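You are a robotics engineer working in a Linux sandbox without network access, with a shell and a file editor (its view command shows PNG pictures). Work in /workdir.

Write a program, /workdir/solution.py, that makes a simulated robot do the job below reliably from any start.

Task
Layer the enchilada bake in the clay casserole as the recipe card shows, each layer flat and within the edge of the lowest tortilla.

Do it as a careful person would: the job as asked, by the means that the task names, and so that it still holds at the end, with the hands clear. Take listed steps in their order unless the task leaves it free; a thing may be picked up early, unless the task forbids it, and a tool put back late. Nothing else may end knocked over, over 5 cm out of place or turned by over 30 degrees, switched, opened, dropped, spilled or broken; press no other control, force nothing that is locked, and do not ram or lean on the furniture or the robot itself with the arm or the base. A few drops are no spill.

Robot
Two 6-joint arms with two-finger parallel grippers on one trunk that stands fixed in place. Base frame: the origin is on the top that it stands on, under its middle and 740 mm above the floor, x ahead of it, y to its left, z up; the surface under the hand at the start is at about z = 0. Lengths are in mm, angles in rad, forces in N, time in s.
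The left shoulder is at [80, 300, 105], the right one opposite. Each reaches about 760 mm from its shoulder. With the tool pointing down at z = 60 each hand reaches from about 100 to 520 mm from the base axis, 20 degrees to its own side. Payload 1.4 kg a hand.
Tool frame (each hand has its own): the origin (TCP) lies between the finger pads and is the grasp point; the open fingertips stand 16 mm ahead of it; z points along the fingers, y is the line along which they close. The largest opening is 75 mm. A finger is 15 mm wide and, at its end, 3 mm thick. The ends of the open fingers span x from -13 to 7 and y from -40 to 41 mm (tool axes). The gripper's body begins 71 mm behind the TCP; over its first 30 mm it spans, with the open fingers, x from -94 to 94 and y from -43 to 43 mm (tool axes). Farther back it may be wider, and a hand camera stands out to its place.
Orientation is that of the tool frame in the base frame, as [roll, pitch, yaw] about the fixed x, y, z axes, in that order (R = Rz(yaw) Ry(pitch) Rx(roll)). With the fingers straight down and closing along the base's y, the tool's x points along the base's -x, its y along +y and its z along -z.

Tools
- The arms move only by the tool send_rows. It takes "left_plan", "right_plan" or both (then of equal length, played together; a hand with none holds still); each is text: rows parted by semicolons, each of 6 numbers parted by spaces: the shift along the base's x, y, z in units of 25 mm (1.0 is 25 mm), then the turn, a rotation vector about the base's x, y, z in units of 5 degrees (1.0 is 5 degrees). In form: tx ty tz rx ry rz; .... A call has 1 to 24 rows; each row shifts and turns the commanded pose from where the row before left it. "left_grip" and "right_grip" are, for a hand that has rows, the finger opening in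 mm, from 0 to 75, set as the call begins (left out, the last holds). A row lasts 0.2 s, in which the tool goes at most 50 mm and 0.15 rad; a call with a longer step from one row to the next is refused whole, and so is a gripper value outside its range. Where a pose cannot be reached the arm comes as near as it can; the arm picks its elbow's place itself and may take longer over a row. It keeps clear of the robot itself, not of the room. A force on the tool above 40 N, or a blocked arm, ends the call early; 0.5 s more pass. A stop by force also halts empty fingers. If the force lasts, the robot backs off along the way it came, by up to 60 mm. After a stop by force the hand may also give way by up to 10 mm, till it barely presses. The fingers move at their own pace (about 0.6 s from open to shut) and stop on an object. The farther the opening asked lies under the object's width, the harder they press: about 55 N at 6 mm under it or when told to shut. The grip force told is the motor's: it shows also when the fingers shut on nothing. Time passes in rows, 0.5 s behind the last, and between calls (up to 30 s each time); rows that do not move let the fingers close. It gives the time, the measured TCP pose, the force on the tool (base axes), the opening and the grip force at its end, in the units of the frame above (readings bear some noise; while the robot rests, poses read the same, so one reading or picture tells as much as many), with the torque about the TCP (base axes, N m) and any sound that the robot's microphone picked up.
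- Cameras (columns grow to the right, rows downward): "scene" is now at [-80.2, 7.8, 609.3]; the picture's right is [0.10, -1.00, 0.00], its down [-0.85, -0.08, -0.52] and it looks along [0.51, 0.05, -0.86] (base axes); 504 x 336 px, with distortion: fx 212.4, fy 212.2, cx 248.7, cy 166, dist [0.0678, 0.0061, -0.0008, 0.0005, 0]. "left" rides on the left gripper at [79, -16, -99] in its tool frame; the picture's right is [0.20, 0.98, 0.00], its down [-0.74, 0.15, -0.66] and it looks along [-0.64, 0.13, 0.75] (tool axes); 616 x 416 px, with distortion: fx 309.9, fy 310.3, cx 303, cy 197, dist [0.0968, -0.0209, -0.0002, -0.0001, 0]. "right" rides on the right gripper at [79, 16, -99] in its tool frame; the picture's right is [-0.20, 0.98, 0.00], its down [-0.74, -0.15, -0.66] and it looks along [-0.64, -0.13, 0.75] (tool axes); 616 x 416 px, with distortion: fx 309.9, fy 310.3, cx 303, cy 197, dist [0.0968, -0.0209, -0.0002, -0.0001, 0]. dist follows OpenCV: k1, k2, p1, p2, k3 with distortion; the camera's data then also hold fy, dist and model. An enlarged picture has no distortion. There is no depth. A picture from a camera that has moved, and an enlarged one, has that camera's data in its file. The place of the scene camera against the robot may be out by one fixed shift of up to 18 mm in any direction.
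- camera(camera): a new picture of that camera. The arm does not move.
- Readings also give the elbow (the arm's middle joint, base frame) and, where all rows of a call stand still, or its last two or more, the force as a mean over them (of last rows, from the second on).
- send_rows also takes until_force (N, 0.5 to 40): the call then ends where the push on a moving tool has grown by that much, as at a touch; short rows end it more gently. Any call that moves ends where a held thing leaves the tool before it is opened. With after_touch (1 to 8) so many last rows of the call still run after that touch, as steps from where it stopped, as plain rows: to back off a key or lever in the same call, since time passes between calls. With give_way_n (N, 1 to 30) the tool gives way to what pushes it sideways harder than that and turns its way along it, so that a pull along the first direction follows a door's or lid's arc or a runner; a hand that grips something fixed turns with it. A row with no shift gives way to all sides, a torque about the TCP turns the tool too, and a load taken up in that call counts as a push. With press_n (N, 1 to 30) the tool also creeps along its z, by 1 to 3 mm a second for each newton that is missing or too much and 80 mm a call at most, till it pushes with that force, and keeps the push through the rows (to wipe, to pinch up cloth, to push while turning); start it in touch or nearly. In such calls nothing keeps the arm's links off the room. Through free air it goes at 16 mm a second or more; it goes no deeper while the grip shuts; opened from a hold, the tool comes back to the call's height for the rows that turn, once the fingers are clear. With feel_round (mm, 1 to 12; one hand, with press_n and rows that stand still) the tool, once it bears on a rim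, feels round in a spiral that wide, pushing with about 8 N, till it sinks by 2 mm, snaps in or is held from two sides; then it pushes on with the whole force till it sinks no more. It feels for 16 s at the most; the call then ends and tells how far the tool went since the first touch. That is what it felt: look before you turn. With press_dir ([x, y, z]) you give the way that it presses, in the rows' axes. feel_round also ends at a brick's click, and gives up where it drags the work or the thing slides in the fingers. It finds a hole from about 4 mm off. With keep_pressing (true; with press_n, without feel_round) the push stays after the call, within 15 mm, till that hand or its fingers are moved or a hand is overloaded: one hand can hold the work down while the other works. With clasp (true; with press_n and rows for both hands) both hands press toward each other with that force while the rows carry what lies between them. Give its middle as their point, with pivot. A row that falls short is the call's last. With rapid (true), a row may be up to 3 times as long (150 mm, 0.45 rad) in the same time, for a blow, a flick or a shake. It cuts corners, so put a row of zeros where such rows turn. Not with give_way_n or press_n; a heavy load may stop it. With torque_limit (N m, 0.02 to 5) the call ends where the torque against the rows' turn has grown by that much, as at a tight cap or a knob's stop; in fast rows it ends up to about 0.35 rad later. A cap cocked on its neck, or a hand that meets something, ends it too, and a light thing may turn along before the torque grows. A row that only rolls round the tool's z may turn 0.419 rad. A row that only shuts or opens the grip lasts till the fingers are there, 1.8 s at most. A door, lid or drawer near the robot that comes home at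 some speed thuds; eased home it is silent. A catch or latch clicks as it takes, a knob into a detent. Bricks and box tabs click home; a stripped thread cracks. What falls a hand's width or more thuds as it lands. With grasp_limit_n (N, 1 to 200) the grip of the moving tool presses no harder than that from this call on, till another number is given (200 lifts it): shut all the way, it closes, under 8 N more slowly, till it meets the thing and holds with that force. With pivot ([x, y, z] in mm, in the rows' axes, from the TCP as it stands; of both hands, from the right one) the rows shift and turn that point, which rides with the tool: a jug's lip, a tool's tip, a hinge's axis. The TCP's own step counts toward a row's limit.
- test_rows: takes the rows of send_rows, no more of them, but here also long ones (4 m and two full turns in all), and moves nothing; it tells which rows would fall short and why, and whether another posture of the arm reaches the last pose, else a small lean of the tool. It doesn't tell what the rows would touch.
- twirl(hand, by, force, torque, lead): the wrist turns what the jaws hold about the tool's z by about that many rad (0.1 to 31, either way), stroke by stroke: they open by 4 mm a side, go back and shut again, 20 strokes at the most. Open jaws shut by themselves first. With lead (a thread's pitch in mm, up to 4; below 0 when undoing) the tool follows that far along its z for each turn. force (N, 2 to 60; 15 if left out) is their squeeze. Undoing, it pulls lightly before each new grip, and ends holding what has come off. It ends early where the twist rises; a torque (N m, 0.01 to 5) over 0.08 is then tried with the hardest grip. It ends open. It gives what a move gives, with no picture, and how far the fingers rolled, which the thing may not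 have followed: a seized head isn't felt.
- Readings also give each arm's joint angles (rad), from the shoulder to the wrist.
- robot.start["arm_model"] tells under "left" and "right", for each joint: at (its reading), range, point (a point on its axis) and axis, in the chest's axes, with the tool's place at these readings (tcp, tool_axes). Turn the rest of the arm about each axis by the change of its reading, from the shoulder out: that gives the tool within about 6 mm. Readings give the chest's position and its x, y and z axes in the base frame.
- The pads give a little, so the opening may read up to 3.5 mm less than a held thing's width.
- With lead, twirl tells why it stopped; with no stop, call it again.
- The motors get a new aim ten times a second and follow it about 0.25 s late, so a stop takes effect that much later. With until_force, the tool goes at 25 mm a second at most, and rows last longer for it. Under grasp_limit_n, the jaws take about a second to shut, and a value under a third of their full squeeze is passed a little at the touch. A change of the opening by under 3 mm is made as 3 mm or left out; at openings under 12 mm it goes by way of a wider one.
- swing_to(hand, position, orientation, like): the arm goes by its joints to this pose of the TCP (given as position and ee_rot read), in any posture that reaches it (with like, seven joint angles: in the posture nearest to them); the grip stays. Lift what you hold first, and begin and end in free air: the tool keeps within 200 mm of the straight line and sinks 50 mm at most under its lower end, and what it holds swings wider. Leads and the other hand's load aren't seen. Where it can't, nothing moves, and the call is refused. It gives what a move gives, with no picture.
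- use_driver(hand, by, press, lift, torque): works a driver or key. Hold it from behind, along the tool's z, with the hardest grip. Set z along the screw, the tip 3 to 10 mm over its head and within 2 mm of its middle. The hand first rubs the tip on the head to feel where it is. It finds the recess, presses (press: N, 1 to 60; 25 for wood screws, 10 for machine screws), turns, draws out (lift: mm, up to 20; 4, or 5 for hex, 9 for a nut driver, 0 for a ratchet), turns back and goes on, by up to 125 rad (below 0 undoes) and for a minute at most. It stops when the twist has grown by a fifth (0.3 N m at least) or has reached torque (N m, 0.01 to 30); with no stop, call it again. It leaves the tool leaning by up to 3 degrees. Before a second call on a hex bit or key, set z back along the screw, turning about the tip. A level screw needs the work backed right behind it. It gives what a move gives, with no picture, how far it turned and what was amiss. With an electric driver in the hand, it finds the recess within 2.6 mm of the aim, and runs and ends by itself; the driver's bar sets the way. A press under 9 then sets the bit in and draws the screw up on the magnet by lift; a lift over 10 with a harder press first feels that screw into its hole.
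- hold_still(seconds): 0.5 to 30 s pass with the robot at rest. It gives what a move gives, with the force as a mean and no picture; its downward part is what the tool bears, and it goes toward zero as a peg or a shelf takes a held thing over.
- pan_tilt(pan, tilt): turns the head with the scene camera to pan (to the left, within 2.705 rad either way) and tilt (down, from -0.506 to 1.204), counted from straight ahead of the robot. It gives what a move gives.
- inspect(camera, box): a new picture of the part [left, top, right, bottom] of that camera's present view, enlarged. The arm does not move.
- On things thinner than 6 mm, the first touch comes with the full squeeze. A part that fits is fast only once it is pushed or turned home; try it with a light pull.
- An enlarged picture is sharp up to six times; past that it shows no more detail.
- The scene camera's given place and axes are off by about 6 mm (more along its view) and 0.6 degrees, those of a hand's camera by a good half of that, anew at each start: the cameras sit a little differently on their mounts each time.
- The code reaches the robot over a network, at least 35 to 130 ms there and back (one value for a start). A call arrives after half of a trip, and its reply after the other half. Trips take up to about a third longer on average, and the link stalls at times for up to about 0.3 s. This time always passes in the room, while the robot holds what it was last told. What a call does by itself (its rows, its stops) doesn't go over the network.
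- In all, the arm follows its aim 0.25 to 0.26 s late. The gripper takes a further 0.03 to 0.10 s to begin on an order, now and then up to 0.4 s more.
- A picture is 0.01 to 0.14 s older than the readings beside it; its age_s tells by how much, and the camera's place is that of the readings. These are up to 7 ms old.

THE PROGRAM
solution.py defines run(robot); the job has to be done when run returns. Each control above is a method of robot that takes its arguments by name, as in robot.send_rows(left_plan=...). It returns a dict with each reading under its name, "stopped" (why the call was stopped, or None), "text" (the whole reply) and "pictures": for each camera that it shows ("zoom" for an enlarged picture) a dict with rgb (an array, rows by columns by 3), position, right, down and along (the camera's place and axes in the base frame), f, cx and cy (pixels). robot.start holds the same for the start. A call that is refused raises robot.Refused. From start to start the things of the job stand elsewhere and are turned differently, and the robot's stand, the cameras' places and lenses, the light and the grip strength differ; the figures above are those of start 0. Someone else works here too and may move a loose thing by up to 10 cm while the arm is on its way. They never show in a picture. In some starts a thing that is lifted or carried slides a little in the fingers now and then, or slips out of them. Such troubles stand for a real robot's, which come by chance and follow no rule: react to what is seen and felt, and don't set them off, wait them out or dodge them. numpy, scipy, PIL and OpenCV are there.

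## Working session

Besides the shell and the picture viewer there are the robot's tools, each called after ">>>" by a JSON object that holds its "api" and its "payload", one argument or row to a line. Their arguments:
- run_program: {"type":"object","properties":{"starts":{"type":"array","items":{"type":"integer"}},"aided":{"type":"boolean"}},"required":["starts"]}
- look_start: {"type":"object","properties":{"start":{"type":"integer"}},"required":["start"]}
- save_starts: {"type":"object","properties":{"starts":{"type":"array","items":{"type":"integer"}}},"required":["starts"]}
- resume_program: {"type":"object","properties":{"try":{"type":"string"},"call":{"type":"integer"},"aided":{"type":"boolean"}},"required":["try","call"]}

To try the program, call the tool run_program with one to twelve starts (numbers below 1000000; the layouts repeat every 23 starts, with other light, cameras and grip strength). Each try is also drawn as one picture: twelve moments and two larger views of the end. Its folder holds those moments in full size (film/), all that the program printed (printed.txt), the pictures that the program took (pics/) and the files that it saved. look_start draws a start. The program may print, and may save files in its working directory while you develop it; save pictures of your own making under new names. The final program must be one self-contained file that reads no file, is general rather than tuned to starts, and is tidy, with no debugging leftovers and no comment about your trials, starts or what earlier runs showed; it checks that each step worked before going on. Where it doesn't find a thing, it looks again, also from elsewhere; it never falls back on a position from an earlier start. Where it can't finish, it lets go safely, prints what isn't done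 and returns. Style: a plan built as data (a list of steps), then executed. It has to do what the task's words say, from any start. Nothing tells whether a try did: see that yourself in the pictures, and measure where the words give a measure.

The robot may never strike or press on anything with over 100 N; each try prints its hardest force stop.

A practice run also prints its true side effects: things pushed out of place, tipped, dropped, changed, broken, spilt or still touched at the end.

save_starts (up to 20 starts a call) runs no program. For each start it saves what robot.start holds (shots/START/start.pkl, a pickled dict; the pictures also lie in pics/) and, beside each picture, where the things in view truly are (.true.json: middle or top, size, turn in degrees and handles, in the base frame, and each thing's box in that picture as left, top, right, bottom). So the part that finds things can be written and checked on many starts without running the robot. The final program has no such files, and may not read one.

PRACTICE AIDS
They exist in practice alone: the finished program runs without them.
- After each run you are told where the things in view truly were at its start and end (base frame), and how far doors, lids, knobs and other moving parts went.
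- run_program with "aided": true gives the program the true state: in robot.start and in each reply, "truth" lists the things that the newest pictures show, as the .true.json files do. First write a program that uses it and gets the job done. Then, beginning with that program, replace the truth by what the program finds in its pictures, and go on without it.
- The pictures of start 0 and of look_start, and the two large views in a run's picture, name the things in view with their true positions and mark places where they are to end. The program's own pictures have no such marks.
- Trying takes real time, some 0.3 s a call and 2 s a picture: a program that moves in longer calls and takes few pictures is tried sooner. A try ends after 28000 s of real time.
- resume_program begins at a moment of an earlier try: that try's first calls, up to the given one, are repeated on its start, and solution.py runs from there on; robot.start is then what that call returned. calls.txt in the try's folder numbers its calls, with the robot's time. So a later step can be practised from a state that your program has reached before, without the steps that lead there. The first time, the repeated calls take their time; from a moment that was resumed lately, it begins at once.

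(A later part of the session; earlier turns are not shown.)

```bash
cd /workdir && ls && wc -l src/*.py && cat mk.sh && cat dev/tail.py dev/log.py
```

```text
an1.py
an10.py
an11.py
an12.py
an13.py
an14.py
an15.py
an16.py
an17.py
an18.py
an19.py
an2.py
an20.py
an21.py
an22.py
an23.py
an24.py
an25.py
an26.py
an27.py
an28.py
an3.py
an4.py
an5.py
an6.py
an7.py
an8.py
an9.py
dbg.txt
dev
dry.sh
dryall.sh
exp.py
exp2.py
exp3.py
exp4.py
kin.py
mk.sh
mont.py
old
pics
runs
shots
solution.py
src
start0
t1.py
t_cal.py
tmp
  204 src/p1_geometry.py
  331 src/p2_camera.py
  152 src/p3_arm.py
  277 src/p4_vision.py
  164 src/p5_room.py
  204 src/p6_skills.py
  376 src/p7_job.py
 1708 total
#!/bin/bash
cat src/p*.py dev/log.py $1 dev/tail.py > solution.py
import inspect as _inspect, traceback
_run = run
def print(*a): builtins.print(*a); dbg('  >>', *a)
def _r(v, n=0): return str(np.round(np.asarray(v, float), n).astype(int if n == 0 else float).tolist()).replace(' ', '')
def _truth(robot, kind, near):
    L = [t for t in robot.truth or [] if kind.name[:4] in t['name'] or (kind is DISH and 'cass' in t['name'])]
    return min(L, key=lambda t: norm((np.array(t['centre']) - near) * [1, 1, 3]), default=None)
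def _err(robot, m, l):
    t = _truth(robot, l.kind, m.centre(l))
    return l.kind.name[:2] + (_r((m.centre(l) - t['centre'] - 5 * UP)[:3 if l.kind in TOPPINGS else 2]) if t else '?')
def _hook(owner, name, after):
    old = getattr(owner, name) if owner else globals()[name]
    def new(*a, **k):
        r = old(*a, **k); after(r, *a, **k); return r
    setattr(owner, name, new) if owner else globals().__setitem__(name, new)
def _hooks(robot):
    S = robot.S = dict(cook=None, all=list(robot.truth or []))
    _hook(Cook, '__init__', lambda r, c, rb: S.update(cook=c))
    def looked(shot, arm, *a, **k):
        c, m = S['cook'], arm.model
        fn = [f.function for f in _inspect.stack(0) if hasattr(Cook, f.function)]
        S['all'] += [t for t in robot.truth or [] if not any(o['name'] == t['name'] and norm(np.array(o['centre']) - t['centre']) < 8 for o in S['all'])]
        robot.snaps.append(dict(i=len(robot.calls) - 1, fn=fn, h=arm.name, q=shot.joints, w=arm.opening, state=m.state.copy(), cov=m.covariance.astype(np.float32),
                                marks=[(l.kind.name, l.index, l.yaw, l.support) for l in m.landmarks], height=c.height, off=c.off_centre, step=robot.tag,
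                                held=c.held and c.held.kind.name, room=(c.room.dish, c.room.card, c.room.back_wall, c.room.right_wall, list(c.room.racks))))
    _hook(Arm, 'look', looked)
    old = Cook.attempt
    def attempt(c, step):
        robot.tag = step.words; dbg('==', step.words, 't', round(robot.time), 'cpu', round(time.process_time())); return old(c, step)
    Cook.attempt = attempt
    def surveyed(r, c):
        keep, robot.truth = robot.truth, S['all']
        dbg('  ', *[a.name[0] + ': ' + ' '.join(_err(robot, a.model, l) for l in a.model.landmarks) for a in c.arms], 'card', _r(place_of(c.room.card)[:2]), 'walls', c.room.right_wall, c.room.back_wall)
        robot.truth = keep
    _hook(Cook, 'survey', surveyed)
    _hook(None, 'find_card', lambda r, *a: dbg('   card', round(r[1], 2)))
    _hook(None, 'find_wall', lambda r, *a: dbg('   wall', round(r[1], 2)))
    _hook(None, 'find_slats', lambda r, m, sh, l, ab: dbg('   slats', _r(np.degrees(r[0])), 'gap', r[1], 'racks', [t['yaw'] for t in S['all'] if 'rack' in t['name']][:2], _err(robot, m, l)))
    def hold(h): return 'hd %s p %s r %s off %s w %s' % (*(_r(np.degrees(v)) for v in (h.heading, h.pitch, h.roll)), _r(h.offset, 1), _r(h.opening))
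    _hook(None, 'choose_edge', lambda h, arm, room, l, sl, st: dbg('   edge', arm.name, _r(arm.model.centre(l)), hold(h), 'spare', _r(room_in_rack(arm.model, l, sl, h), 1)))
    _hook(None, 'choose_pinch', lambda h, arm, room, l, sh: dbg('   pinch', arm.name, _r(arm.model.centre(l)), _err(robot, arm.model, l), 'turn', _r(np.degrees(h.heading - l.yaw) % 180), hold(h),
          'clear', _r(room.pose_clearance(arm, h.pose(arm.model.centre(l))[None], 60, True))))
    def gripped(r, arm, w, f=200):
        dbg('   grip', _r(w), '->', arm.opening, 'tip', _r(arm.tip, 1), 'hd', _r(np.degrees(bearing(arm.pose[:3, 2]))), 'p', _r(np.degrees(np.arcsin(-arm.pose[2, 2]))), 'F', _r(arm.force), robot.calls[-1][3].get(arm.name + '_gripper_force'))
    _hook(Arm, 'grip', gripped)
    _hook(Cook, 'take_sheet', lambda r, c, k: dbg('   held', _r(c.held.hold.offset, 1), 'tip', _r(c.held.arm.tip), c.held.arm.opening))
    _hook(Cook, 'take_topping', lambda r, c, k: dbg('   held', _r(c.held.hold.offset, 1), c.held.arm.opening))
    def result(r, c, kind):
        d = _truth(robot, DISH, c.room.dish)
        if not d: return
        d = np.array(d['centre'], float)
        L = [t for t in robot.truth if kind.name[:4] in t['name'] and norm((t['centre'] - d)[:2]) < 110]
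        dbg('   RESULT', 'dish', _r((c.busy.model.centre(c.busy.model.known(DISH)[0]) - d)[:2]), 'off', _r(c.off_centre[:2], 1), 'h', c.height,
            *[_r(t['centre'] - at_height(d, 0)) + (' top %s open %s' % (t.get('top_z'), t.get('lies_open')) if kind in SHEETS else ' tilt %s' % t.get('tilt')) for t in L])
    _hook(Cook, 'check_sheet', result); _hook(Cook, 'check_toppings', result)
def run(robot):
    robot = Spy(robot); robot.snaps = []; _hooks(robot)
    try: _run(robot)
    except Exception: dbg(traceback.format_exc())
    dbg('end', robot.time, 'calls', len(robot.calls), 'pics', len(robot.snaps), 'cpu', round(time.process_time())); robot.save(); pickle.dump(robot.snaps, open('snaps.pkl', 'wb'))


import pickle, builtins, time
np.set_printoptions(precision=1, suppress=True, linewidth=170)
_dbg = open('dbg.txt', 'w')
def dbg(*a): builtins.print(*a, file=_dbg, flush=True)
class Spy:
    def __init__(s, robot):
        s.robot, s.start, s.Refused, s.calls, s.time = robot, robot.start, robot.Refused, [], 0
        s.truth = robot.start.get('truth'); s.tag = ''
    def __getattr__(s, name):
        def call(**kw):
            r = getattr(s.robot, name)(**kw)
            s.calls.append((name, kw, s.tag, {k: ({c: {a: b for a, b in p.items() if a != 'rgb'} for c, p in v.items()} if k == 'pictures' else v) for k, v in r.items()}))
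            s.time = r.get('time', s.time)
            if r.get('pictures') and r.get('truth'): s.truth = r['truth']
            w = [l for l in r['text'].split('\n') if 'short' in l or 'reach' in l or 'leant' in l or 'sound' in l or 'heard' in l]
            if r['stopped'] or w: dbg('   !!', len(s.calls), r['stopped'], w)
            return r
        return call
    def zoom(s, p, size=260):
        c = s.start['pictures']['scene']; v = np.array(p) - c['position']; d = v @ c['along']
        x, y = v @ c['right'] / d, v @ c['down'] / d; k = 1 + c['dist'][0] * (x * x + y * y)
        u, w = c['cx'] + c['f'] * x * k, c['cy'] + c['f'] * y * k; hw = c['f'] * size / d / 2
        H, W = c['rgb'].shape[:2]
        b = [int(max(0, u - hw)), int(max(0, w - hw * 2 / 3)), int(min(W - 1, u + hw)), int(min(H - 1, w + hw * 2 / 3))]
        if b[2] > b[0] + 10 and b[3] > b[1] + 10: s.inspect(camera='scene', box=b)
    def true(s, name, near):
        L = [t for t in s.truth or [] if name in t['name']]
        return min(L, key=lambda t: norm(np.array(t['centre']) - near)) if L else None
    def save(s):
        st = {k: ({c: {a: b for a, b in p.items() if a != 'rgb'} for c, p in v.items()} if k == 'pictures' else v) for k, v in s.start.items()}
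        pickle.dump((st, s.calls), open('log.pkl', 'wb'))
```

```bash
cd /workdir && cat src/p7_job.py
```

```text
# ------------------------------------------------------------------------------------- the job

RECIPE = [(TORTILLA, 1), (CHEESE, 1), (MUSHROOM, 3), (TORTILLA, 1), (CHEESE, 1), (ONION, 3),
          (TORTILLA, 1), (CHEESE, 1), (JALAPENO, 3)]
SPOT_RING = 33.0
SEARCH_FIRST = np.array([460.0, -300.0, 0.0])
TRIES = 6

# Stances for looking round, in degrees: the turn toward the other arm, the pitch and the roll.
ROLLS = [(0, 72, roll) for roll in (0, 55, 110, -55, -110)]
GLANCES = [[(45, 78, 0), (35, 52, 0), (10, 52, 0), (-25, 62, 0)],
           [(55, 66, 40), (25, 62, -40), (-5, 46, 40), (-20, 70, -40)]]


@dataclass
class Held:
    arm: Arm
    kind: Kind
    hold: Hold


class Cook:
    """Keeps track of the table and the stack, and carries out the steps."""

    def __init__(self, robot):
        self.arms = [Arm(robot, name) for name in SIDES]
        self.room = Room(self.arms)
        self.busy = self.held = self.lost = None
        self.off_centre, self.height = np.zeros(3), DISH_FLOOR
        self.spots, self.filled = None, []
        self.slat_headings, self.failures = {}, []

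    # Getting about

    def go(self, arm, goal, opening=None, load=None, pace=34):
        """Brings an arm to these joint angles, after the other one has made way."""
        if arm is not self.busy:
            self.busy = None
            for other in self.arms:
                if other is not arm:
                    self.rest(other)
            self.busy = arm
        arm.swing(route(arm, self.room, goal, max(arm.opening, opening or 0), load), pace, grip=opening)

    def rest(self, arm):
        arm.swing(route(arm, self.room, resting(arm, self.room), arm.opening), 34)

    def view(self, arm, points, distance, unlike=()):
        """A shot of some points, unlike some earlier shots, with the fingers shut so that they hide little."""
        self.go(arm, viewpoint(arm, self.room, points, distance, 0, [shot.joints for shot in unlike]), 0)
        return arm.look()

    def glance(self, arm, stances, opening):
        shots = []
        for turn, pitch, roll in stances:
            joints = stance(arm, -arm.side * np.radians(turn), 225, 195, pitch)
            joints[5] = np.radians(roll)
            arm.swing([joints], 36, grip=opening)
            shots.append(arm.look())
        return shots

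    # Finding things

    def places(self, *kinds):
        """Where either arm has seen things of these kinds, each thing once."""
        places = []
        for arm in self.arms:
            places += [place for place in map(arm.model.centre, arm.model.known(*kinds))
                       if all(norm(place - other) > 1.2 * kinds[0].radius for other in places)]
        return places

    def forget(self, kind, place):
        for arm in self.arms:
            if landmark := arm.model.nearest(kind, place, 1.3 * kind.radius):
                arm.model.drop(landmark)

    def survey(self):
        """Calibrates both arms, and finds the casserole, the sheets, the card and the walls."""
        views, room = [], self.room
        for first, stances in zip((True, False), GLANCES):
            for arm in self.arms:
                model, shots = arm.model, []
                if first:
                    shots = self.glance(arm, ROLLS, 75)
                    model.fit_fingers(shots, arm.opening)
                    shots = [Shot(shot.rgb, shot.joints, model.free_view(arm.opening)) for shot in shots]
                shots += self.glance(arm, stances, 0)
                for shot in 2 * shots:
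                    model.move_on(shot.joints)
                    spot_rounds(model, shot, rough=True)
                views += [(model, shot) for shot in shots]
            room.dish, room.card = next(iter(self.places(DISH)), None), None
            room.card, clearness = find_card(views, room)
            if room.dish is not None and clearness > 0.25:
                break
        else:
            raise Trouble("the casserole or the recipe card is not to be seen")
        right = [view for view in views if view[0].side < 0]
        room.right_wall = -350 - find_wall(right, room, vector(150, -350, 0), vector(650, -350, 0), vector(0, -1, 0))[0]
        room.back_wall = 500 + find_wall(right, room, vector(500, room.right_wall + 20, 0),
                                         vector(500, room.right_wall + 400, 0), vector(1, 0, 0))[0]
        room.racks = [(place, kind.radius + 24) for kind in SHEETS for place in self.places(kind)]

    def search(self, kind):
        """Looks over the least seen parts of the table till a thing of this kind is known."""
        room = self.room
        reach = np.array([norm(TABLE - arm.base) + 30 * arm.side for arm in self.arms])
        likely = room.open_table(TABLE, TABLE + 200 * UP) & (room.distance(TABLE) > 15) & (reach.min(0) > 200)
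        likely = likely * np.interp(reach.min(0), [620, 700], [1, 0]) * np.interp(TABLE[..., X], [100, 350], [0.1, 1])
        for _ in range(24):
            if self.places(kind):
                return
            hint = self.lost if self.lost is not None else np.mean([*self.places(*TOPPINGS), SEARCH_FIRST], 0)
            need = likely * 0.04**room.looks * np.exp(-norm(TABLE - hint) / 200)
            cell = np.unravel_index((need * gaussian_filter(need, 3)).argmax(), need.shape)
            arm, near = self.arms[reach[:, cell[0], cell[1]].argmin()], norm(TABLE - TABLE[cell]) < 110
            points = TABLE[near & (need > 0.15 * need[cell])]
            room.looks += 0.5 * (norm(TABLE - TABLE[cell]) < 50)
            with suppress(NoRoom):
                shot = self.view(arm, np.r_[points, ring(TABLE[cell], 25, 8)], 240, arm.shots[-3:])
                spot_rounds(arm.model, shot)
                spot_toppings(arm.model, shot, room, TABLE[cell], 240)
        raise Trouble(f"no {kind.name} is to be seen")

    def choose(self, kind):
        """The thing of this kind that is easiest to fetch, and the arm for it."""
        def cost(arm, place):
            reach, to_dish = norm((place - arm.base)[:2]), norm((self.room.dish - arm.base)[:2])
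            failed = sum(other is arm and norm(there - place) < 30 for other, there in self.failures)
            return (abs(reach - 340) + 3 * max(reach - 540, 0) + 6 * max(to_dish - 520, 0)
                    + 400 * failed + 25 * (arm is not self.busy))

        self.search(kind)
        choice = min(((arm, place) for arm in self.arms for place in self.places(kind)), key=lambda pair: cost(*pair))
        self.failures.append(choice)
        return choice

    def find_dish(self, arm):
        """Has the arm look at the casserole till it knows where that stands."""
        earlier = []
        for distance in (270, 270, 330, 330):
            shot = self.view(arm, ring(self.room.dish, DISH.radius, 20), distance, earlier)
            earlier.append(shot)
            if self.sight_dish(arm, shot):
                return shot
        raise Trouble("the casserole is not where it was")

    def sight_dish(self, arm, shot):
        """Whether the shot shows the casserole; notes where."""
        spot_rounds(arm.model, shot)
        dishes = sorted(arm.model.known(DISH), key=lambda dish: dish.support)
        for dish in dishes[:-1]:
            arm.model.drop(dish)
        if dishes:
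            place = arm.model.centre(dishes[-1])
            if norm(place - self.room.dish) > 30:
                self.forget(DISH, self.room.dish)
            self.room.dish = place
        return bool(dishes) and dishes[-1].support > 0.45

    def stack(self, arm):
        """The middle of the stack's top, as this arm sees it."""
        dishes = arm.model.known(DISH)
        return at_height((arm.model.centre(dishes[0]) if dishes else self.room.dish) + self.off_centre, self.height)

    # Sheets

    def take_sheet(self, kind):
        arm, place = self.choose(kind)
        model, shots = arm.model, []
        if not any(dish.support > 0.45 for dish in model.known(DISH)):
            self.find_dish(arm)
        for _ in range(2):
            shots.append(self.view(arm, ring(place, kind.radius + 35, 20), 250, shots))
            spot_rounds(model, shots[-1])
        sheet = model.nearest(kind, place, 45)
        if sheet is None:
            self.forget(kind, place)
            raise Trouble(f"the {kind.name} is not where it was")
        row = self.places(kind)
        about = bearing(row[1] - row[0]) + np.pi / 2 if kind is CHEESE and len(row) > 1 else self.slat_headings.get(kind)
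        slats = find_slats(model, shots, sheet, about)
        hold = choose_edge(arm, self.room, sheet, slats, self.stack(arm))

        self.go(arm, model.joints(hold.pose(model.centre(sheet), -SLIDE_UNDER, 20, 28)), SHEET_OPENING)
        arm.glide(hold.pose(model.centre(sheet), -SLIDE_UNDER, out=26), pace=10)
        if sheet in follow_rounds(model, arm.look()):
            raise Trouble(f"the {kind.name} has been moved")
        centre = model.centre(sheet)
        arm.creep(hold.pose(centre, -SLIDE_UNDER, out=16))
        arm.glide(hold.pose(centre, -SLIDE_UNDER), hold.pose(centre), pace=5)
        arm.settle(hold.pose(centre), 2, 1)
        arm.grip(0)
        model.loosen(sheet, 4)
        follow_rounds(model, arm.look())
        offset = (arm.tip - model.centre(sheet)) @ spin(Z, hold.heading)[:3, :3]
        self.forget(kind, centre)
        self.lost = centre
        if arm.opening < SHEET_THICKNESS / 3:
            raise Trouble(f"the fingers missed the {kind.name}")
        self.held = Held(arm, kind, replace(hold, offset=at_height(offset, 9)))
        self.slat_headings[kind] = slats[0]
        arm.glide(*peeling(arm, self.room, kind, hold, centre), pace=12)

    def lay_sheet(self, kind):
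        arm = self.held.arm
        hold = choose_trailing(arm, self.room, kind, self.held.hold, self.stack(arm))[0]
        self.go(arm, arm.model.joints(trailing(kind, hold, self.stack(arm))[0]), load=hanging(kind), pace=20)
        self.check_hold(SHEET_THICKNESS)
        aimed = self.stack(arm)
        self.sight_dish(arm, arm.look())
        if norm(self.stack(arm) - aimed) > 25:
            raise Trouble("the casserole has been moved")
        arm.glide(*trailing(kind, hold, self.stack(arm))[1:4], pace=8)
        follow_rounds(arm.model, arm.look())
        stack = self.stack(arm)
        arm.creep(hold.pose(stack))
        self.check_hold(SHEET_THICKNESS)
        arm.grip(12)
        self.held = self.lost = None
        arm.glide(hold.pose(stack, out=22), hold.pose(stack, up=50, out=30), pace=10)

    def check_hold(self, width):
        if self.held.arm.opening < width / 3:
            raise Slipped(f"the {self.held.kind.name} has slipped from the fingers")

    def add_sheet(self, kind):
        if not self.held:
            self.take_sheet(kind)
        self.lay_sheet(kind)

    def check_sheet(self, kind):
        arm = self.busy
        shot = self.find_dish(arm)
        if self.height == DISH_FLOOR:
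            model = arm.model
            sheet = model.add(replace(kind, tint=(0, 1, 0)), self.stack(arm) + SHEET_THICKNESS * UP)
            model.fit_rounds(shot, [sheet], (16, 8, 4, 3))
            if sheet.support > 0.5:
                self.off_centre = at_height(model.centre(sheet) - self.stack(arm), 0)
            model.drop(sheet)
        self.height += SHEET_THICKNESS

    # Toppings

    def take_topping(self, kind):
        arm, place = self.choose(kind)
        model, room = arm.model, self.room
        if not any(dish.support > 0.45 for dish in model.known(DISH)):
            self.find_dish(arm)
        shot = self.view(arm, ring(place, 45, 12), 190)
        follow_rounds(model, shot)
        spot_toppings(model, shot, room, place, 140, 1.0)
        topping, self.lost = model.nearest(kind, place, 40), place
        if topping is None:
            self.forget(kind, place)
            raise Trouble(f"the {kind.name} is not where it was")
        if room.distance(place) < 150:
            room.card = find_card([(model, shot) for shot in arm.shots], room)[0]
        hold, yaw = choose_pinch(arm, room, topping, shot), topping.yaw
        place = model.centre(topping)
        self.go(arm, model.joints(hold.above(place, ABOVE_TOPPING)), min(hold.opening, 75))
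        spot_toppings(model, arm.look(), room, place, 130, 1.0)
        if topping not in model.landmarks or np.cos(topping.yaw - yaw) < 0.85:
            raise Trouble(f"the {kind.name} has been moved")
        centre = model.centre(topping)
        arm.creep(hold.above(centre, 16), pace=10)
        arm.creep(hold.pose(centre))
        offset = (arm.tip - centre) @ spin(Z, hold.heading)[:3, :3]
        arm.grip(0, PINCH_FORCE)
        self.forget(kind, centre)
        if arm.opening < 14:
            raise Trouble(f"the fingers missed the {kind.name}")
        offset[Y] = hold.offset[Y]
        self.held = Held(arm, kind, replace(hold, offset=offset, opening=arm.opening + 12))
        arm.glide(hold.above(centre, ABOVE_TOPPING), pace=12)

    def set_topping(self, kind):
        arm, room = self.held.arm, self.room
        if self.spots is None:
            self.spots = SPOT_RING * level(bearing(arm.base - room.dish) + np.arange(3) * 2 * np.pi / 3)
        options = []
        for index in set(range(len(self.spots))) - set(self.filled):
            lift = self.spots[index] + TOPPING_THICKNESS * UP
            with suppress(Trouble):
                options.append((*choose_setting(arm, room, kind, self.held.hold, self.stack(arm) + lift), index, lift))
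        if not options:
            raise Trouble(f"there is no room to set the {kind.name} down")
        hold, _, index, lift = min(options, key=lambda option: option[1])
        aimed = self.stack(arm) + lift
        self.go(arm, arm.model.joints(hold.above(aimed, ABOVE_STACK)), load=hanging(kind), pace=26)
        self.check_hold(hold.opening - 12)
        self.sight_dish(arm, arm.look())
        spot = self.stack(arm) + lift
        if norm(spot - aimed) > 25:
            raise Trouble("the casserole has been moved")
        arm.creep(hold.pose(spot), pace=10)
        self.check_hold(hold.opening - 12)
        arm.grip(hold.opening)
        self.held = self.lost = None
        self.filled.append(index)
        arm.glide(hold.above(spot, ABOVE_STACK), pace=12)
        arm.look()

    def add_topping(self, kind):
        if not self.held:
            self.take_topping(kind)
        self.set_topping(kind)

    def check_toppings(self, kind):
        self.find_dish(self.busy)
        self.height += TOPPING_THICKNESS
        self.filled = []

    # Troubles and the end

    def back_off(self):
        """Lifts the working hand clear after a step has gone wrong."""
        arm = self.busy
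        if arm is None:
            return
        if not self.held and arm.opening < 10:
            arm.grip(14)
        for height in (50, 25, 10):
            poses = np.array([shift(vector(0, 0, height) - back * height * level(bearing(arm.tip - arm.base))) @ arm.pose
                              for back in (0, 0.4, 0.8)])
            usable = joint_room(arm.model.joints(poses)) > 0.01
            if usable.any() and arm.tip[Z] < 80:
                arm.glide(poses[usable.argmax()], pace=10)
                return

    def attempt(self, step):
        """Whether the step worked, after some tries if need be."""
        for _ in range(TRIES):
            try:
                step.action(self, *step.arguments)
                self.failures = []
                return True
            except Trouble as trouble:
                print(f"{step.words}: {trouble}")
                if isinstance(trouble, Slipped):
                    self.held, self.lost = None, self.busy.tip
                with suppress(Trouble):
                    self.back_off()
        return False

    def clear_hands(self):
        for arm in self.arms:
            self.rest(arm)


@dataclass
class Step:
    words: str
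    action: object
    arguments: tuple = ()


def make_plan():
    plan = [Step("look over the table", Cook.survey)]
    for layer, (kind, count) in enumerate(RECIPE, 1):
        add, check = (Cook.add_sheet, Cook.check_sheet) if kind in SHEETS else (Cook.add_topping, Cook.check_toppings)
        plan += [Step(f"layer {layer}, {kind.name} {piece} of {count}", add, (kind,)) for piece in range(1, count + 1)]
        plan.append(Step(f"check layer {layer}", check, (kind,)))
    return plan + [Step("take the hands away", Cook.clear_hands)]


def run(robot):
    cook, plan = Cook(robot), make_plan()
    for done, step in enumerate(plan):
        if not cook.attempt(step):
            print("Not done:", "; ".join(step.words for step in plan[done:]))
            return
    print("The bake is layered.")
```

```bash
cd /workdir && cat src/p1_geometry.py src/p3_arm.py
```

```text
"""Layers the enchilada bake in the clay casserole, in the order of the recipe card.

The joint readings are a few degrees off, so each arm calibrates itself against the round
things that its hand camera sees, and looks again before every grasp and every placing.
Lengths are in mm and angles in rad, unless a name or a comment says degrees.
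"""
from contextlib import suppress
from dataclasses import dataclass, field, replace
from functools import cached_property

import cv2
import numpy as np
from numpy.lib.stride_tricks import sliding_window_view
from scipy.ndimage import gaussian_filter, map_coordinates, maximum_filter, uniform_filter1d
from scipy.sparse.csgraph import dijkstra
from scipy.spatial.transform import Rotation


class Trouble(Exception):
    """A step did not work out."""


# ------------------------------------------------------------------------------------ geometry

X, Y, Z = range(3)
UP = np.array([0.0, 0.0, 1.0])
SIDES = {"left": 1.0, "right": -1.0}
JOINT_RANGE = np.array([[-2.583, 3.019], [-1.536, 2.059], [0.035, 3.054],
                        [-1.536, 1.536], [0.035, 3.107], [-2.059, 2.059]])
ELBOW_LEAST = 0.38
WRIST_TO_TCP = np.array([44.0, 0.0, 166.3])
TIP = np.array([0.0, 0.0, 16.0])


def vector(x, y, z):
    return np.stack(np.broadcast_arrays(x, y, z), -1).astype(float)


def level(heading):
    return vector(np.cos(heading), np.sin(heading), 0)


def at_height(point, z):
    return vector(point[..., X], point[..., Y], z)


def norm(v):
    return np.linalg.norm(v, axis=-1)


def bearing(v):
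    return np.arctan2(v[..., Y], v[..., X])


def ring(centre, radius, count=72):
    return centre + np.reshape(radius, (-1, 1)) * level(np.arange(count) * 2 * np.pi / count)


def from_segment(points, a, b):
    """Distances of points from the straight piece between a and b."""
    a, along = a[..., None, :], (b - a)[..., None, :]
    part = np.clip(((points - a) * along).sum(-1) / (along**2).sum(-1), 0, 1)
    return norm(points - a - part[..., None] * along)


def grid(*axes):
    return [a.ravel() for a in np.meshgrid(*axes, indexing="ij")]


def shift(offset):
    """Poses are 4 x 4 matrices; this and the following functions also take stacks of them."""
    offset = np.asarray(offset, float)
    pose = np.broadcast_to(np.eye(4), offset.shape[:-1] + (4, 4)).copy()
    pose[..., :3, 3] = offset
    return pose


def spin(axis, angle):
    pose = shift(np.zeros(np.shape(angle) + (3,)))
    a, b = (axis + 1) % 3, (axis + 2) % 3
    pose[..., a, a] = pose[..., b, b] = np.cos(angle)
    pose[..., b, a], pose[..., a, b] = np.sin(angle), -np.sin(angle)
    return pose


def make_pose(position, axes):
    pose = shift(position)
    pose[:3, :3] = axes
    return pose


def place_of(pose):
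    return pose[..., :3, 3]


def carry(pose, points):
    return points @ np.swapaxes(pose[..., :3, :3], -1, -2) + place_of(pose)[..., None, :]


def tip_pose(tip, heading, pitch, roll=0.0, lean=0.0):
    """The tool with the middle of its fingertips at tip, pointing along heading, pitch below level."""
    return (shift(tip) @ spin(Z, heading) @ spin(Y, pitch) @ spin(X, roll)
            @ spin(Y, np.pi / 2 - np.asarray(lean)) @ shift(-TIP))


def tip_of(pose):
    return place_of(pose @ shift(TIP))


def arm_base(side):
    return np.array([60.0, 300.0 * side, 105.0])


def arm_links(side, q):
    """Poses of the shoulder, the elbow, the two wrist joints and the tool."""
    shoulder = shift(arm_base(side)) @ spin(Z, -side * q[..., 0]) @ shift([20, 0, 0]) @ spin(Y, q[..., 1])
    elbow = shoulder @ shift([0, 0, 264]) @ spin(Y, q[..., 2] - np.pi / 2)
    wrist = elbow @ shift([245, 0, 60]) @ spin(Y, q[..., 3])
    hand = wrist @ shift([74, 0, 0]) @ spin(Z, side * (q[..., 4] - np.pi / 2))
    tool = hand @ spin(X, -side * q[..., 5]) @ spin(Y, np.pi / 2) @ shift(WRIST_TO_TCP)
    return shoulder, elbow, wrist, hand, tool


def tool_pose(side, q):
    return arm_links(side, q)[-1]


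def solve_joints(side, pose):
    """Joint angles for a tool pose; NaN where it is too far away."""
    upper, fore = 264.0, np.hypot(245, 60)
    hand = place_of(pose @ shift(-WRIST_TO_TCP)) - arm_base(side)
    yaw = bearing(hand)
    local = spin(Z, -yaw) @ pose
    sway = np.arcsin(np.clip(local[..., Y, Z], -1, 1))
    dip = np.arctan2(-local[..., Z, Z], local[..., X, Z])
    out = norm(hand[..., :2]) - 20 - 74 * np.cos(dip)
    high = hand[..., Z] + 74 * np.sin(dip)
    span = np.hypot(out, high)
    with np.errstate(invalid="ignore"):
        lift = np.arctan2(out, high) - np.arccos((upper**2 + span**2 - fore**2) / (2 * upper * span))
    slope = np.arctan2(upper * np.cos(lift) - high, out - upper * np.sin(lift)) + np.arctan2(60, 245)
    rest = spin(Z, -sway) @ spin(Y, -dip) @ local
    return np.stack([-side * yaw, lift, slope - lift + np.pi / 2, dip - slope, np.pi / 2 + side * sway,
                     -side * np.arctan2(rest[..., Z, Y], rest[..., Y, Y])], -1)


def joint_room(q):
    """How far the tightest joint is from its stop; below 0 where the pose can't be reached."""
    room = np.minimum(q - JOINT_RANGE[:, 0], JOINT_RANGE[:, 1] - q).min(-1)
    return np.nan_to_num(room, nan=-1.0)


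def gravity_load(side, q):
    """The weight's moment (kg m) about the shoulder, the elbow and the two wrist joints."""
    links = arm_links(side, q)
    places = np.stack([place_of(link) for link in links], -2) / 1000
    mass = np.array([0.0, 1.0, 0.55, 0.55, 0.25])
    axes = [link[..., :3, Y] for link in links[:3]] + [side * links[3][..., :3, Z]]
    levers = [mass[j:] @ (places[..., j:, :] - places[..., j, None, :]) for j in range(4)]
    return np.stack([(np.cross(lever, -UP) * axis).sum(-1) for lever, axis in zip(levers, axes)], -1)


FINGER_OUTLINE = np.array([[-45, 2.2, -27], [-18, 0, 1.4], [-5.2, -0.2, 15.3], [5.5, -0.4, 14.6],
                           [5.7, 2.4, 15.9], [5.6, 7.5, -11], [5.6, 23, -48]])


def on_finger(points, sign, opening):
    """Points given from a finger's inner face, in the tool's frame."""
    return (points + [0, opening / 2, 0]) * [1, sign, 1]


def subdivide(corners, step):
    pieces = [np.linspace(a, b, int(norm(b - a) // step) + 3)[1:-1] for a, b in zip(corners, corners[1:])]
    return np.concatenate(pieces)


def hand_shape(side, opening):
    """Points on the fingers, and points on the rest of the hand, in the tool's frame."""
    finger = np.r_[FINGER_OUTLINE, subdivide(FINGER_OUTLINE, 14), [[-18, 5, 1], [-45, 12, -27], [-70, 13, -44]]]
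    fingers = np.concatenate([on_finger(finger, sign, opening) for sign in (-1, 1)])
    plate = np.r_[vector(*grid(np.linspace(-96, 10, 6), [-44, 44], [-58, -80])),
                  vector(*grid([-96, 10], [-15, 15], [-58, -92]))]
    wrist = np.concatenate([ring(np.array([-44, 0, z]), 31, 8) for z in (-105, -135, -170)])
    camera = np.array([[90, 0, -92], [104, 0, -109], [88, 0, -124], [72, 0, -106]])
    camera = np.r_[camera + [0, 12, 0], camera - [0, 12, 0], [[20, 0, -115], [50, 0, -110]]] - [0, 17 * side, 0]
    return fingers, np.r_[plate, wrist, camera]


HOUSING_RADII = np.array([50.0, 45.0, 35.0, 42.0, 40.0, 38.0])


def housings(links):
    """Middles of the balls that cover the elbow, the forearm and the wrist."""
    return np.concatenate([carry(links[1], np.array([[0, 0, 0], [0, 0, 60], [120, 0, 60]])),
                           carry(links[2], np.array([[0, 0, 0], [74, 0, 0], [74, 0, 55]]))], -2)


def self_clearance(side, q, opening):
    """How far the hand keeps from its own arm's foot and upper arm."""
    links = arm_links(side, q)
    hand = carry(links[-1], np.concatenate(hand_shape(side, opening)))
    foot, wing = at_height(arm_base(side), 0), np.array([0, 80, 0])
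    return np.min([from_segment(hand, foot, arm_base(side)) - 70, from_segment(hand, foot - wing, foot + wing) - 55,
                   from_segment(hand, place_of(links[0]), place_of(links[1])) - 35], (0, -1))


# -------------------------------------------------------------------------------------- motion

class Stopped(Trouble):
    """A move ended early."""


class NoRoom(Trouble):
    """A move can't be planned."""


class Slipped(Trouble):
    """What the fingers held is gone."""


def eased(count):
    """Shares of a move, row by row, that begin and end gently."""
    t = np.arange(1, count + 1) / count
    return t - 0.6 * np.sin(2 * np.pi * t) / (2 * np.pi)


def pose_step(a, b):
    """The shift and the turn from one pose to the next, in the base's axes."""
    turn = Rotation.from_matrix(b[:3, :3] @ a[:3, :3].T).as_rotvec()
    return place_of(b) - place_of(a), turn


def between(a, b, shares):
    move, turn = pose_step(a, b)
    return np.array([make_pose(place_of(a) + share * move, Rotation.from_rotvec(share * turn).as_matrix() @ a[:3, :3])
                     for share in shares])


class Arm:
    """Moves one arm to true poses, making up for its errors and its joints' friction."""

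    FRICTION = np.array([0.005, 0.012, 0.011, 0.008, 0.008, 0.007])
    LEVER = np.array([350, 400, 350, 240, 170, 45])

    def __init__(self, robot, name):
        self.robot, self.name, self.side = robot, name, SIDES[name]
        self.base = arm_base(self.side)
        self.read(robot.start)
        self.aim, self.shots = self.joints, []
        self.lags = np.array([-self.FRICTION, self.FRICTION])
        self.model = Calibration(self.side, self.joints, robot.start["pictures"][name])

    def read(self, reply):
        axes = Rotation.from_euler("xyz", reply[f"{self.name}_ee_rot"]).as_matrix()
        self.joints = solve_joints(self.side, make_pose(reply[f"{self.name}_position"], axes))
        if np.isnan(self.joints).any():
            self.joints = np.delete(reply[f"{self.name}_joint angles"], 2)
        self.opening = float(reply[f"{self.name}_gripper_width"])
        self.force = np.array(reply[f"{self.name}_wrist_force"])

    @property
    def pose(self):
        return self.model.tool(self.joints)

    @property
    def tip(self):
        return tip_of(self.pose)

    def send(self, aims, grip=None, **options):
        aims = np.clip(aims, JOINT_RANGE[:, 0] + 0.004, JOINT_RANGE[:, 1] - 0.004)
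        poses = tool_pose(self.side, np.r_[[self.aim], aims])
        rows = []
        for a, b in zip(poses, poses[1:]):
            move, turn = pose_step(a, b)
            parts = int(max(norm(move) / 48, norm(turn) / 0.145)) + 1
            rows += [" ".join(f"{v:.4f}" for v in np.r_[move / 25, np.degrees(turn) / 5] / parts)] * parts
        if grip is not None:
            options[f"{self.name}_grip"] = float(grip)
        for first in range(0, len(rows), 24):
            reply = self.robot.send_rows(**{f"{self.name}_plan": ";".join(rows[first:first + 24])}, **options)
            self.read(reply)
            if reply["stopped"]:
                self.aim = self.joints
                raise (Slipped if "left the tool" in reply["stopped"] else Stopped)(reply["stopped"])
            if "out of reach" in reply["text"]:
                self.aim = self.joints
                raise Stopped(f"the {self.name} arm fell short")
        self.aim = aims[-1]

    def friction(self):
        """The joints' mean lag behind their aims, and what friction adds to it either way."""
        return self.lags.mean(0), np.maximum((self.lags[1] - self.lags[0]) / 2, self.FRICTION / 2)

    def follow(self, path, **options):
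        """Goes through these joint angles, a row each, aiming past them by the friction."""
        if np.isnan(path).any():
            raise Trouble(f"the {self.name} arm does not reach there")
        mean, friction = self.friction()
        load = np.clip((self.aim - self.joints - mean) / friction, -1, 1)
        aims = []
        for q, step in zip(path, np.diff(np.r_[[self.joints], path], axis=0)):
            load = np.clip(load + step / 0.0015, -1, 1)
            aims.append(q + mean + load * friction)
        self.send(np.array(aims), **options)

    def glide(self, *poses, pace=15.0, **options):
        """Goes in straight lines through the poses, at about pace mm a row."""
        corners = [self.pose, *poses]
        lengths = [max(norm(move), 200 * norm(turn), 1e-6) for move, turn in map(pose_step, corners, corners[1:])]
        ends = np.cumsum(lengths)
        way = []
        for gone in eased(int(ends[-1] // pace) + 1) * ends[-1]:
            leg = min(np.searchsorted(ends, gone), len(poses) - 1)
            way.extend(between(corners[leg], corners[leg + 1], [1 - (ends[leg] - gone) / lengths[leg]]))
        self.follow(self.model.joints(np.array(way)), **options)

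    def joint_path(self, start, end, pace):
        change = end - start
        fine = tool_pose(self.side, np.linspace(start, end, 20))
        length = norm(np.diff(place_of(fine), axis=0)).sum()
        turn = sum(norm(pose_step(a, b)[1]) for a, b in zip(fine, fine[1:]))
        count = int(max(length / pace, max(turn, abs(change).max()) * 280 / pace)) + 1
        return start + eased(count)[:, None] * change

    def swing(self, stations, pace=28.0, **options):
        """Goes by its joints through the stations, in free air, and learns how far they lag."""
        stations = [self.joints, *stations]
        self.follow(np.concatenate([self.joint_path(a, b, pace) for a, b in zip(stations, stations[1:])]), **options)
        moved = np.outer([-1, 1], stations[-1] - stations[-2]) > 0.08
        self.lags += 0.25 * moved * np.clip(self.aim - self.joints - self.lags, -0.012, 0.012)

    def settle(self, pose, within=1.5, tries=3):
        """Nudges the joints that friction has left short of the pose."""
        goal = self.model.joints(pose)
        mean, friction = self.friction()
        for _ in range(tries):
            if norm(self.tip - tip_of(pose)) < within:
                return
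            short = goal - self.joints
            way = np.sign(short)
            push = np.clip((self.aim - self.joints - mean) * way, 0.9 * friction, 2.2 * friction)
            self.send([np.where(abs(short) * self.LEVER > 0.45 * within, goal + mean + way * push, self.aim)] * 2)

    def creep(self, pose, pace=6.0):
        self.glide(pose, pace=pace)
        self.settle(pose, tries=2)

    def grip(self, opening, force=200):
        self.send([self.aim] * 2, grip=opening, grasp_limit_n=force)

    def look(self, held=None):
        self.send([self.aim])
        picture = self.robot.camera(camera=self.name)["pictures"][self.name]
        self.model.move_on(self.joints)
        self.shots = self.shots[-39:] + [Shot(picture["rgb"], self.joints, self.model.free_view(self.opening, held))]
        return self.shots[-1]
```

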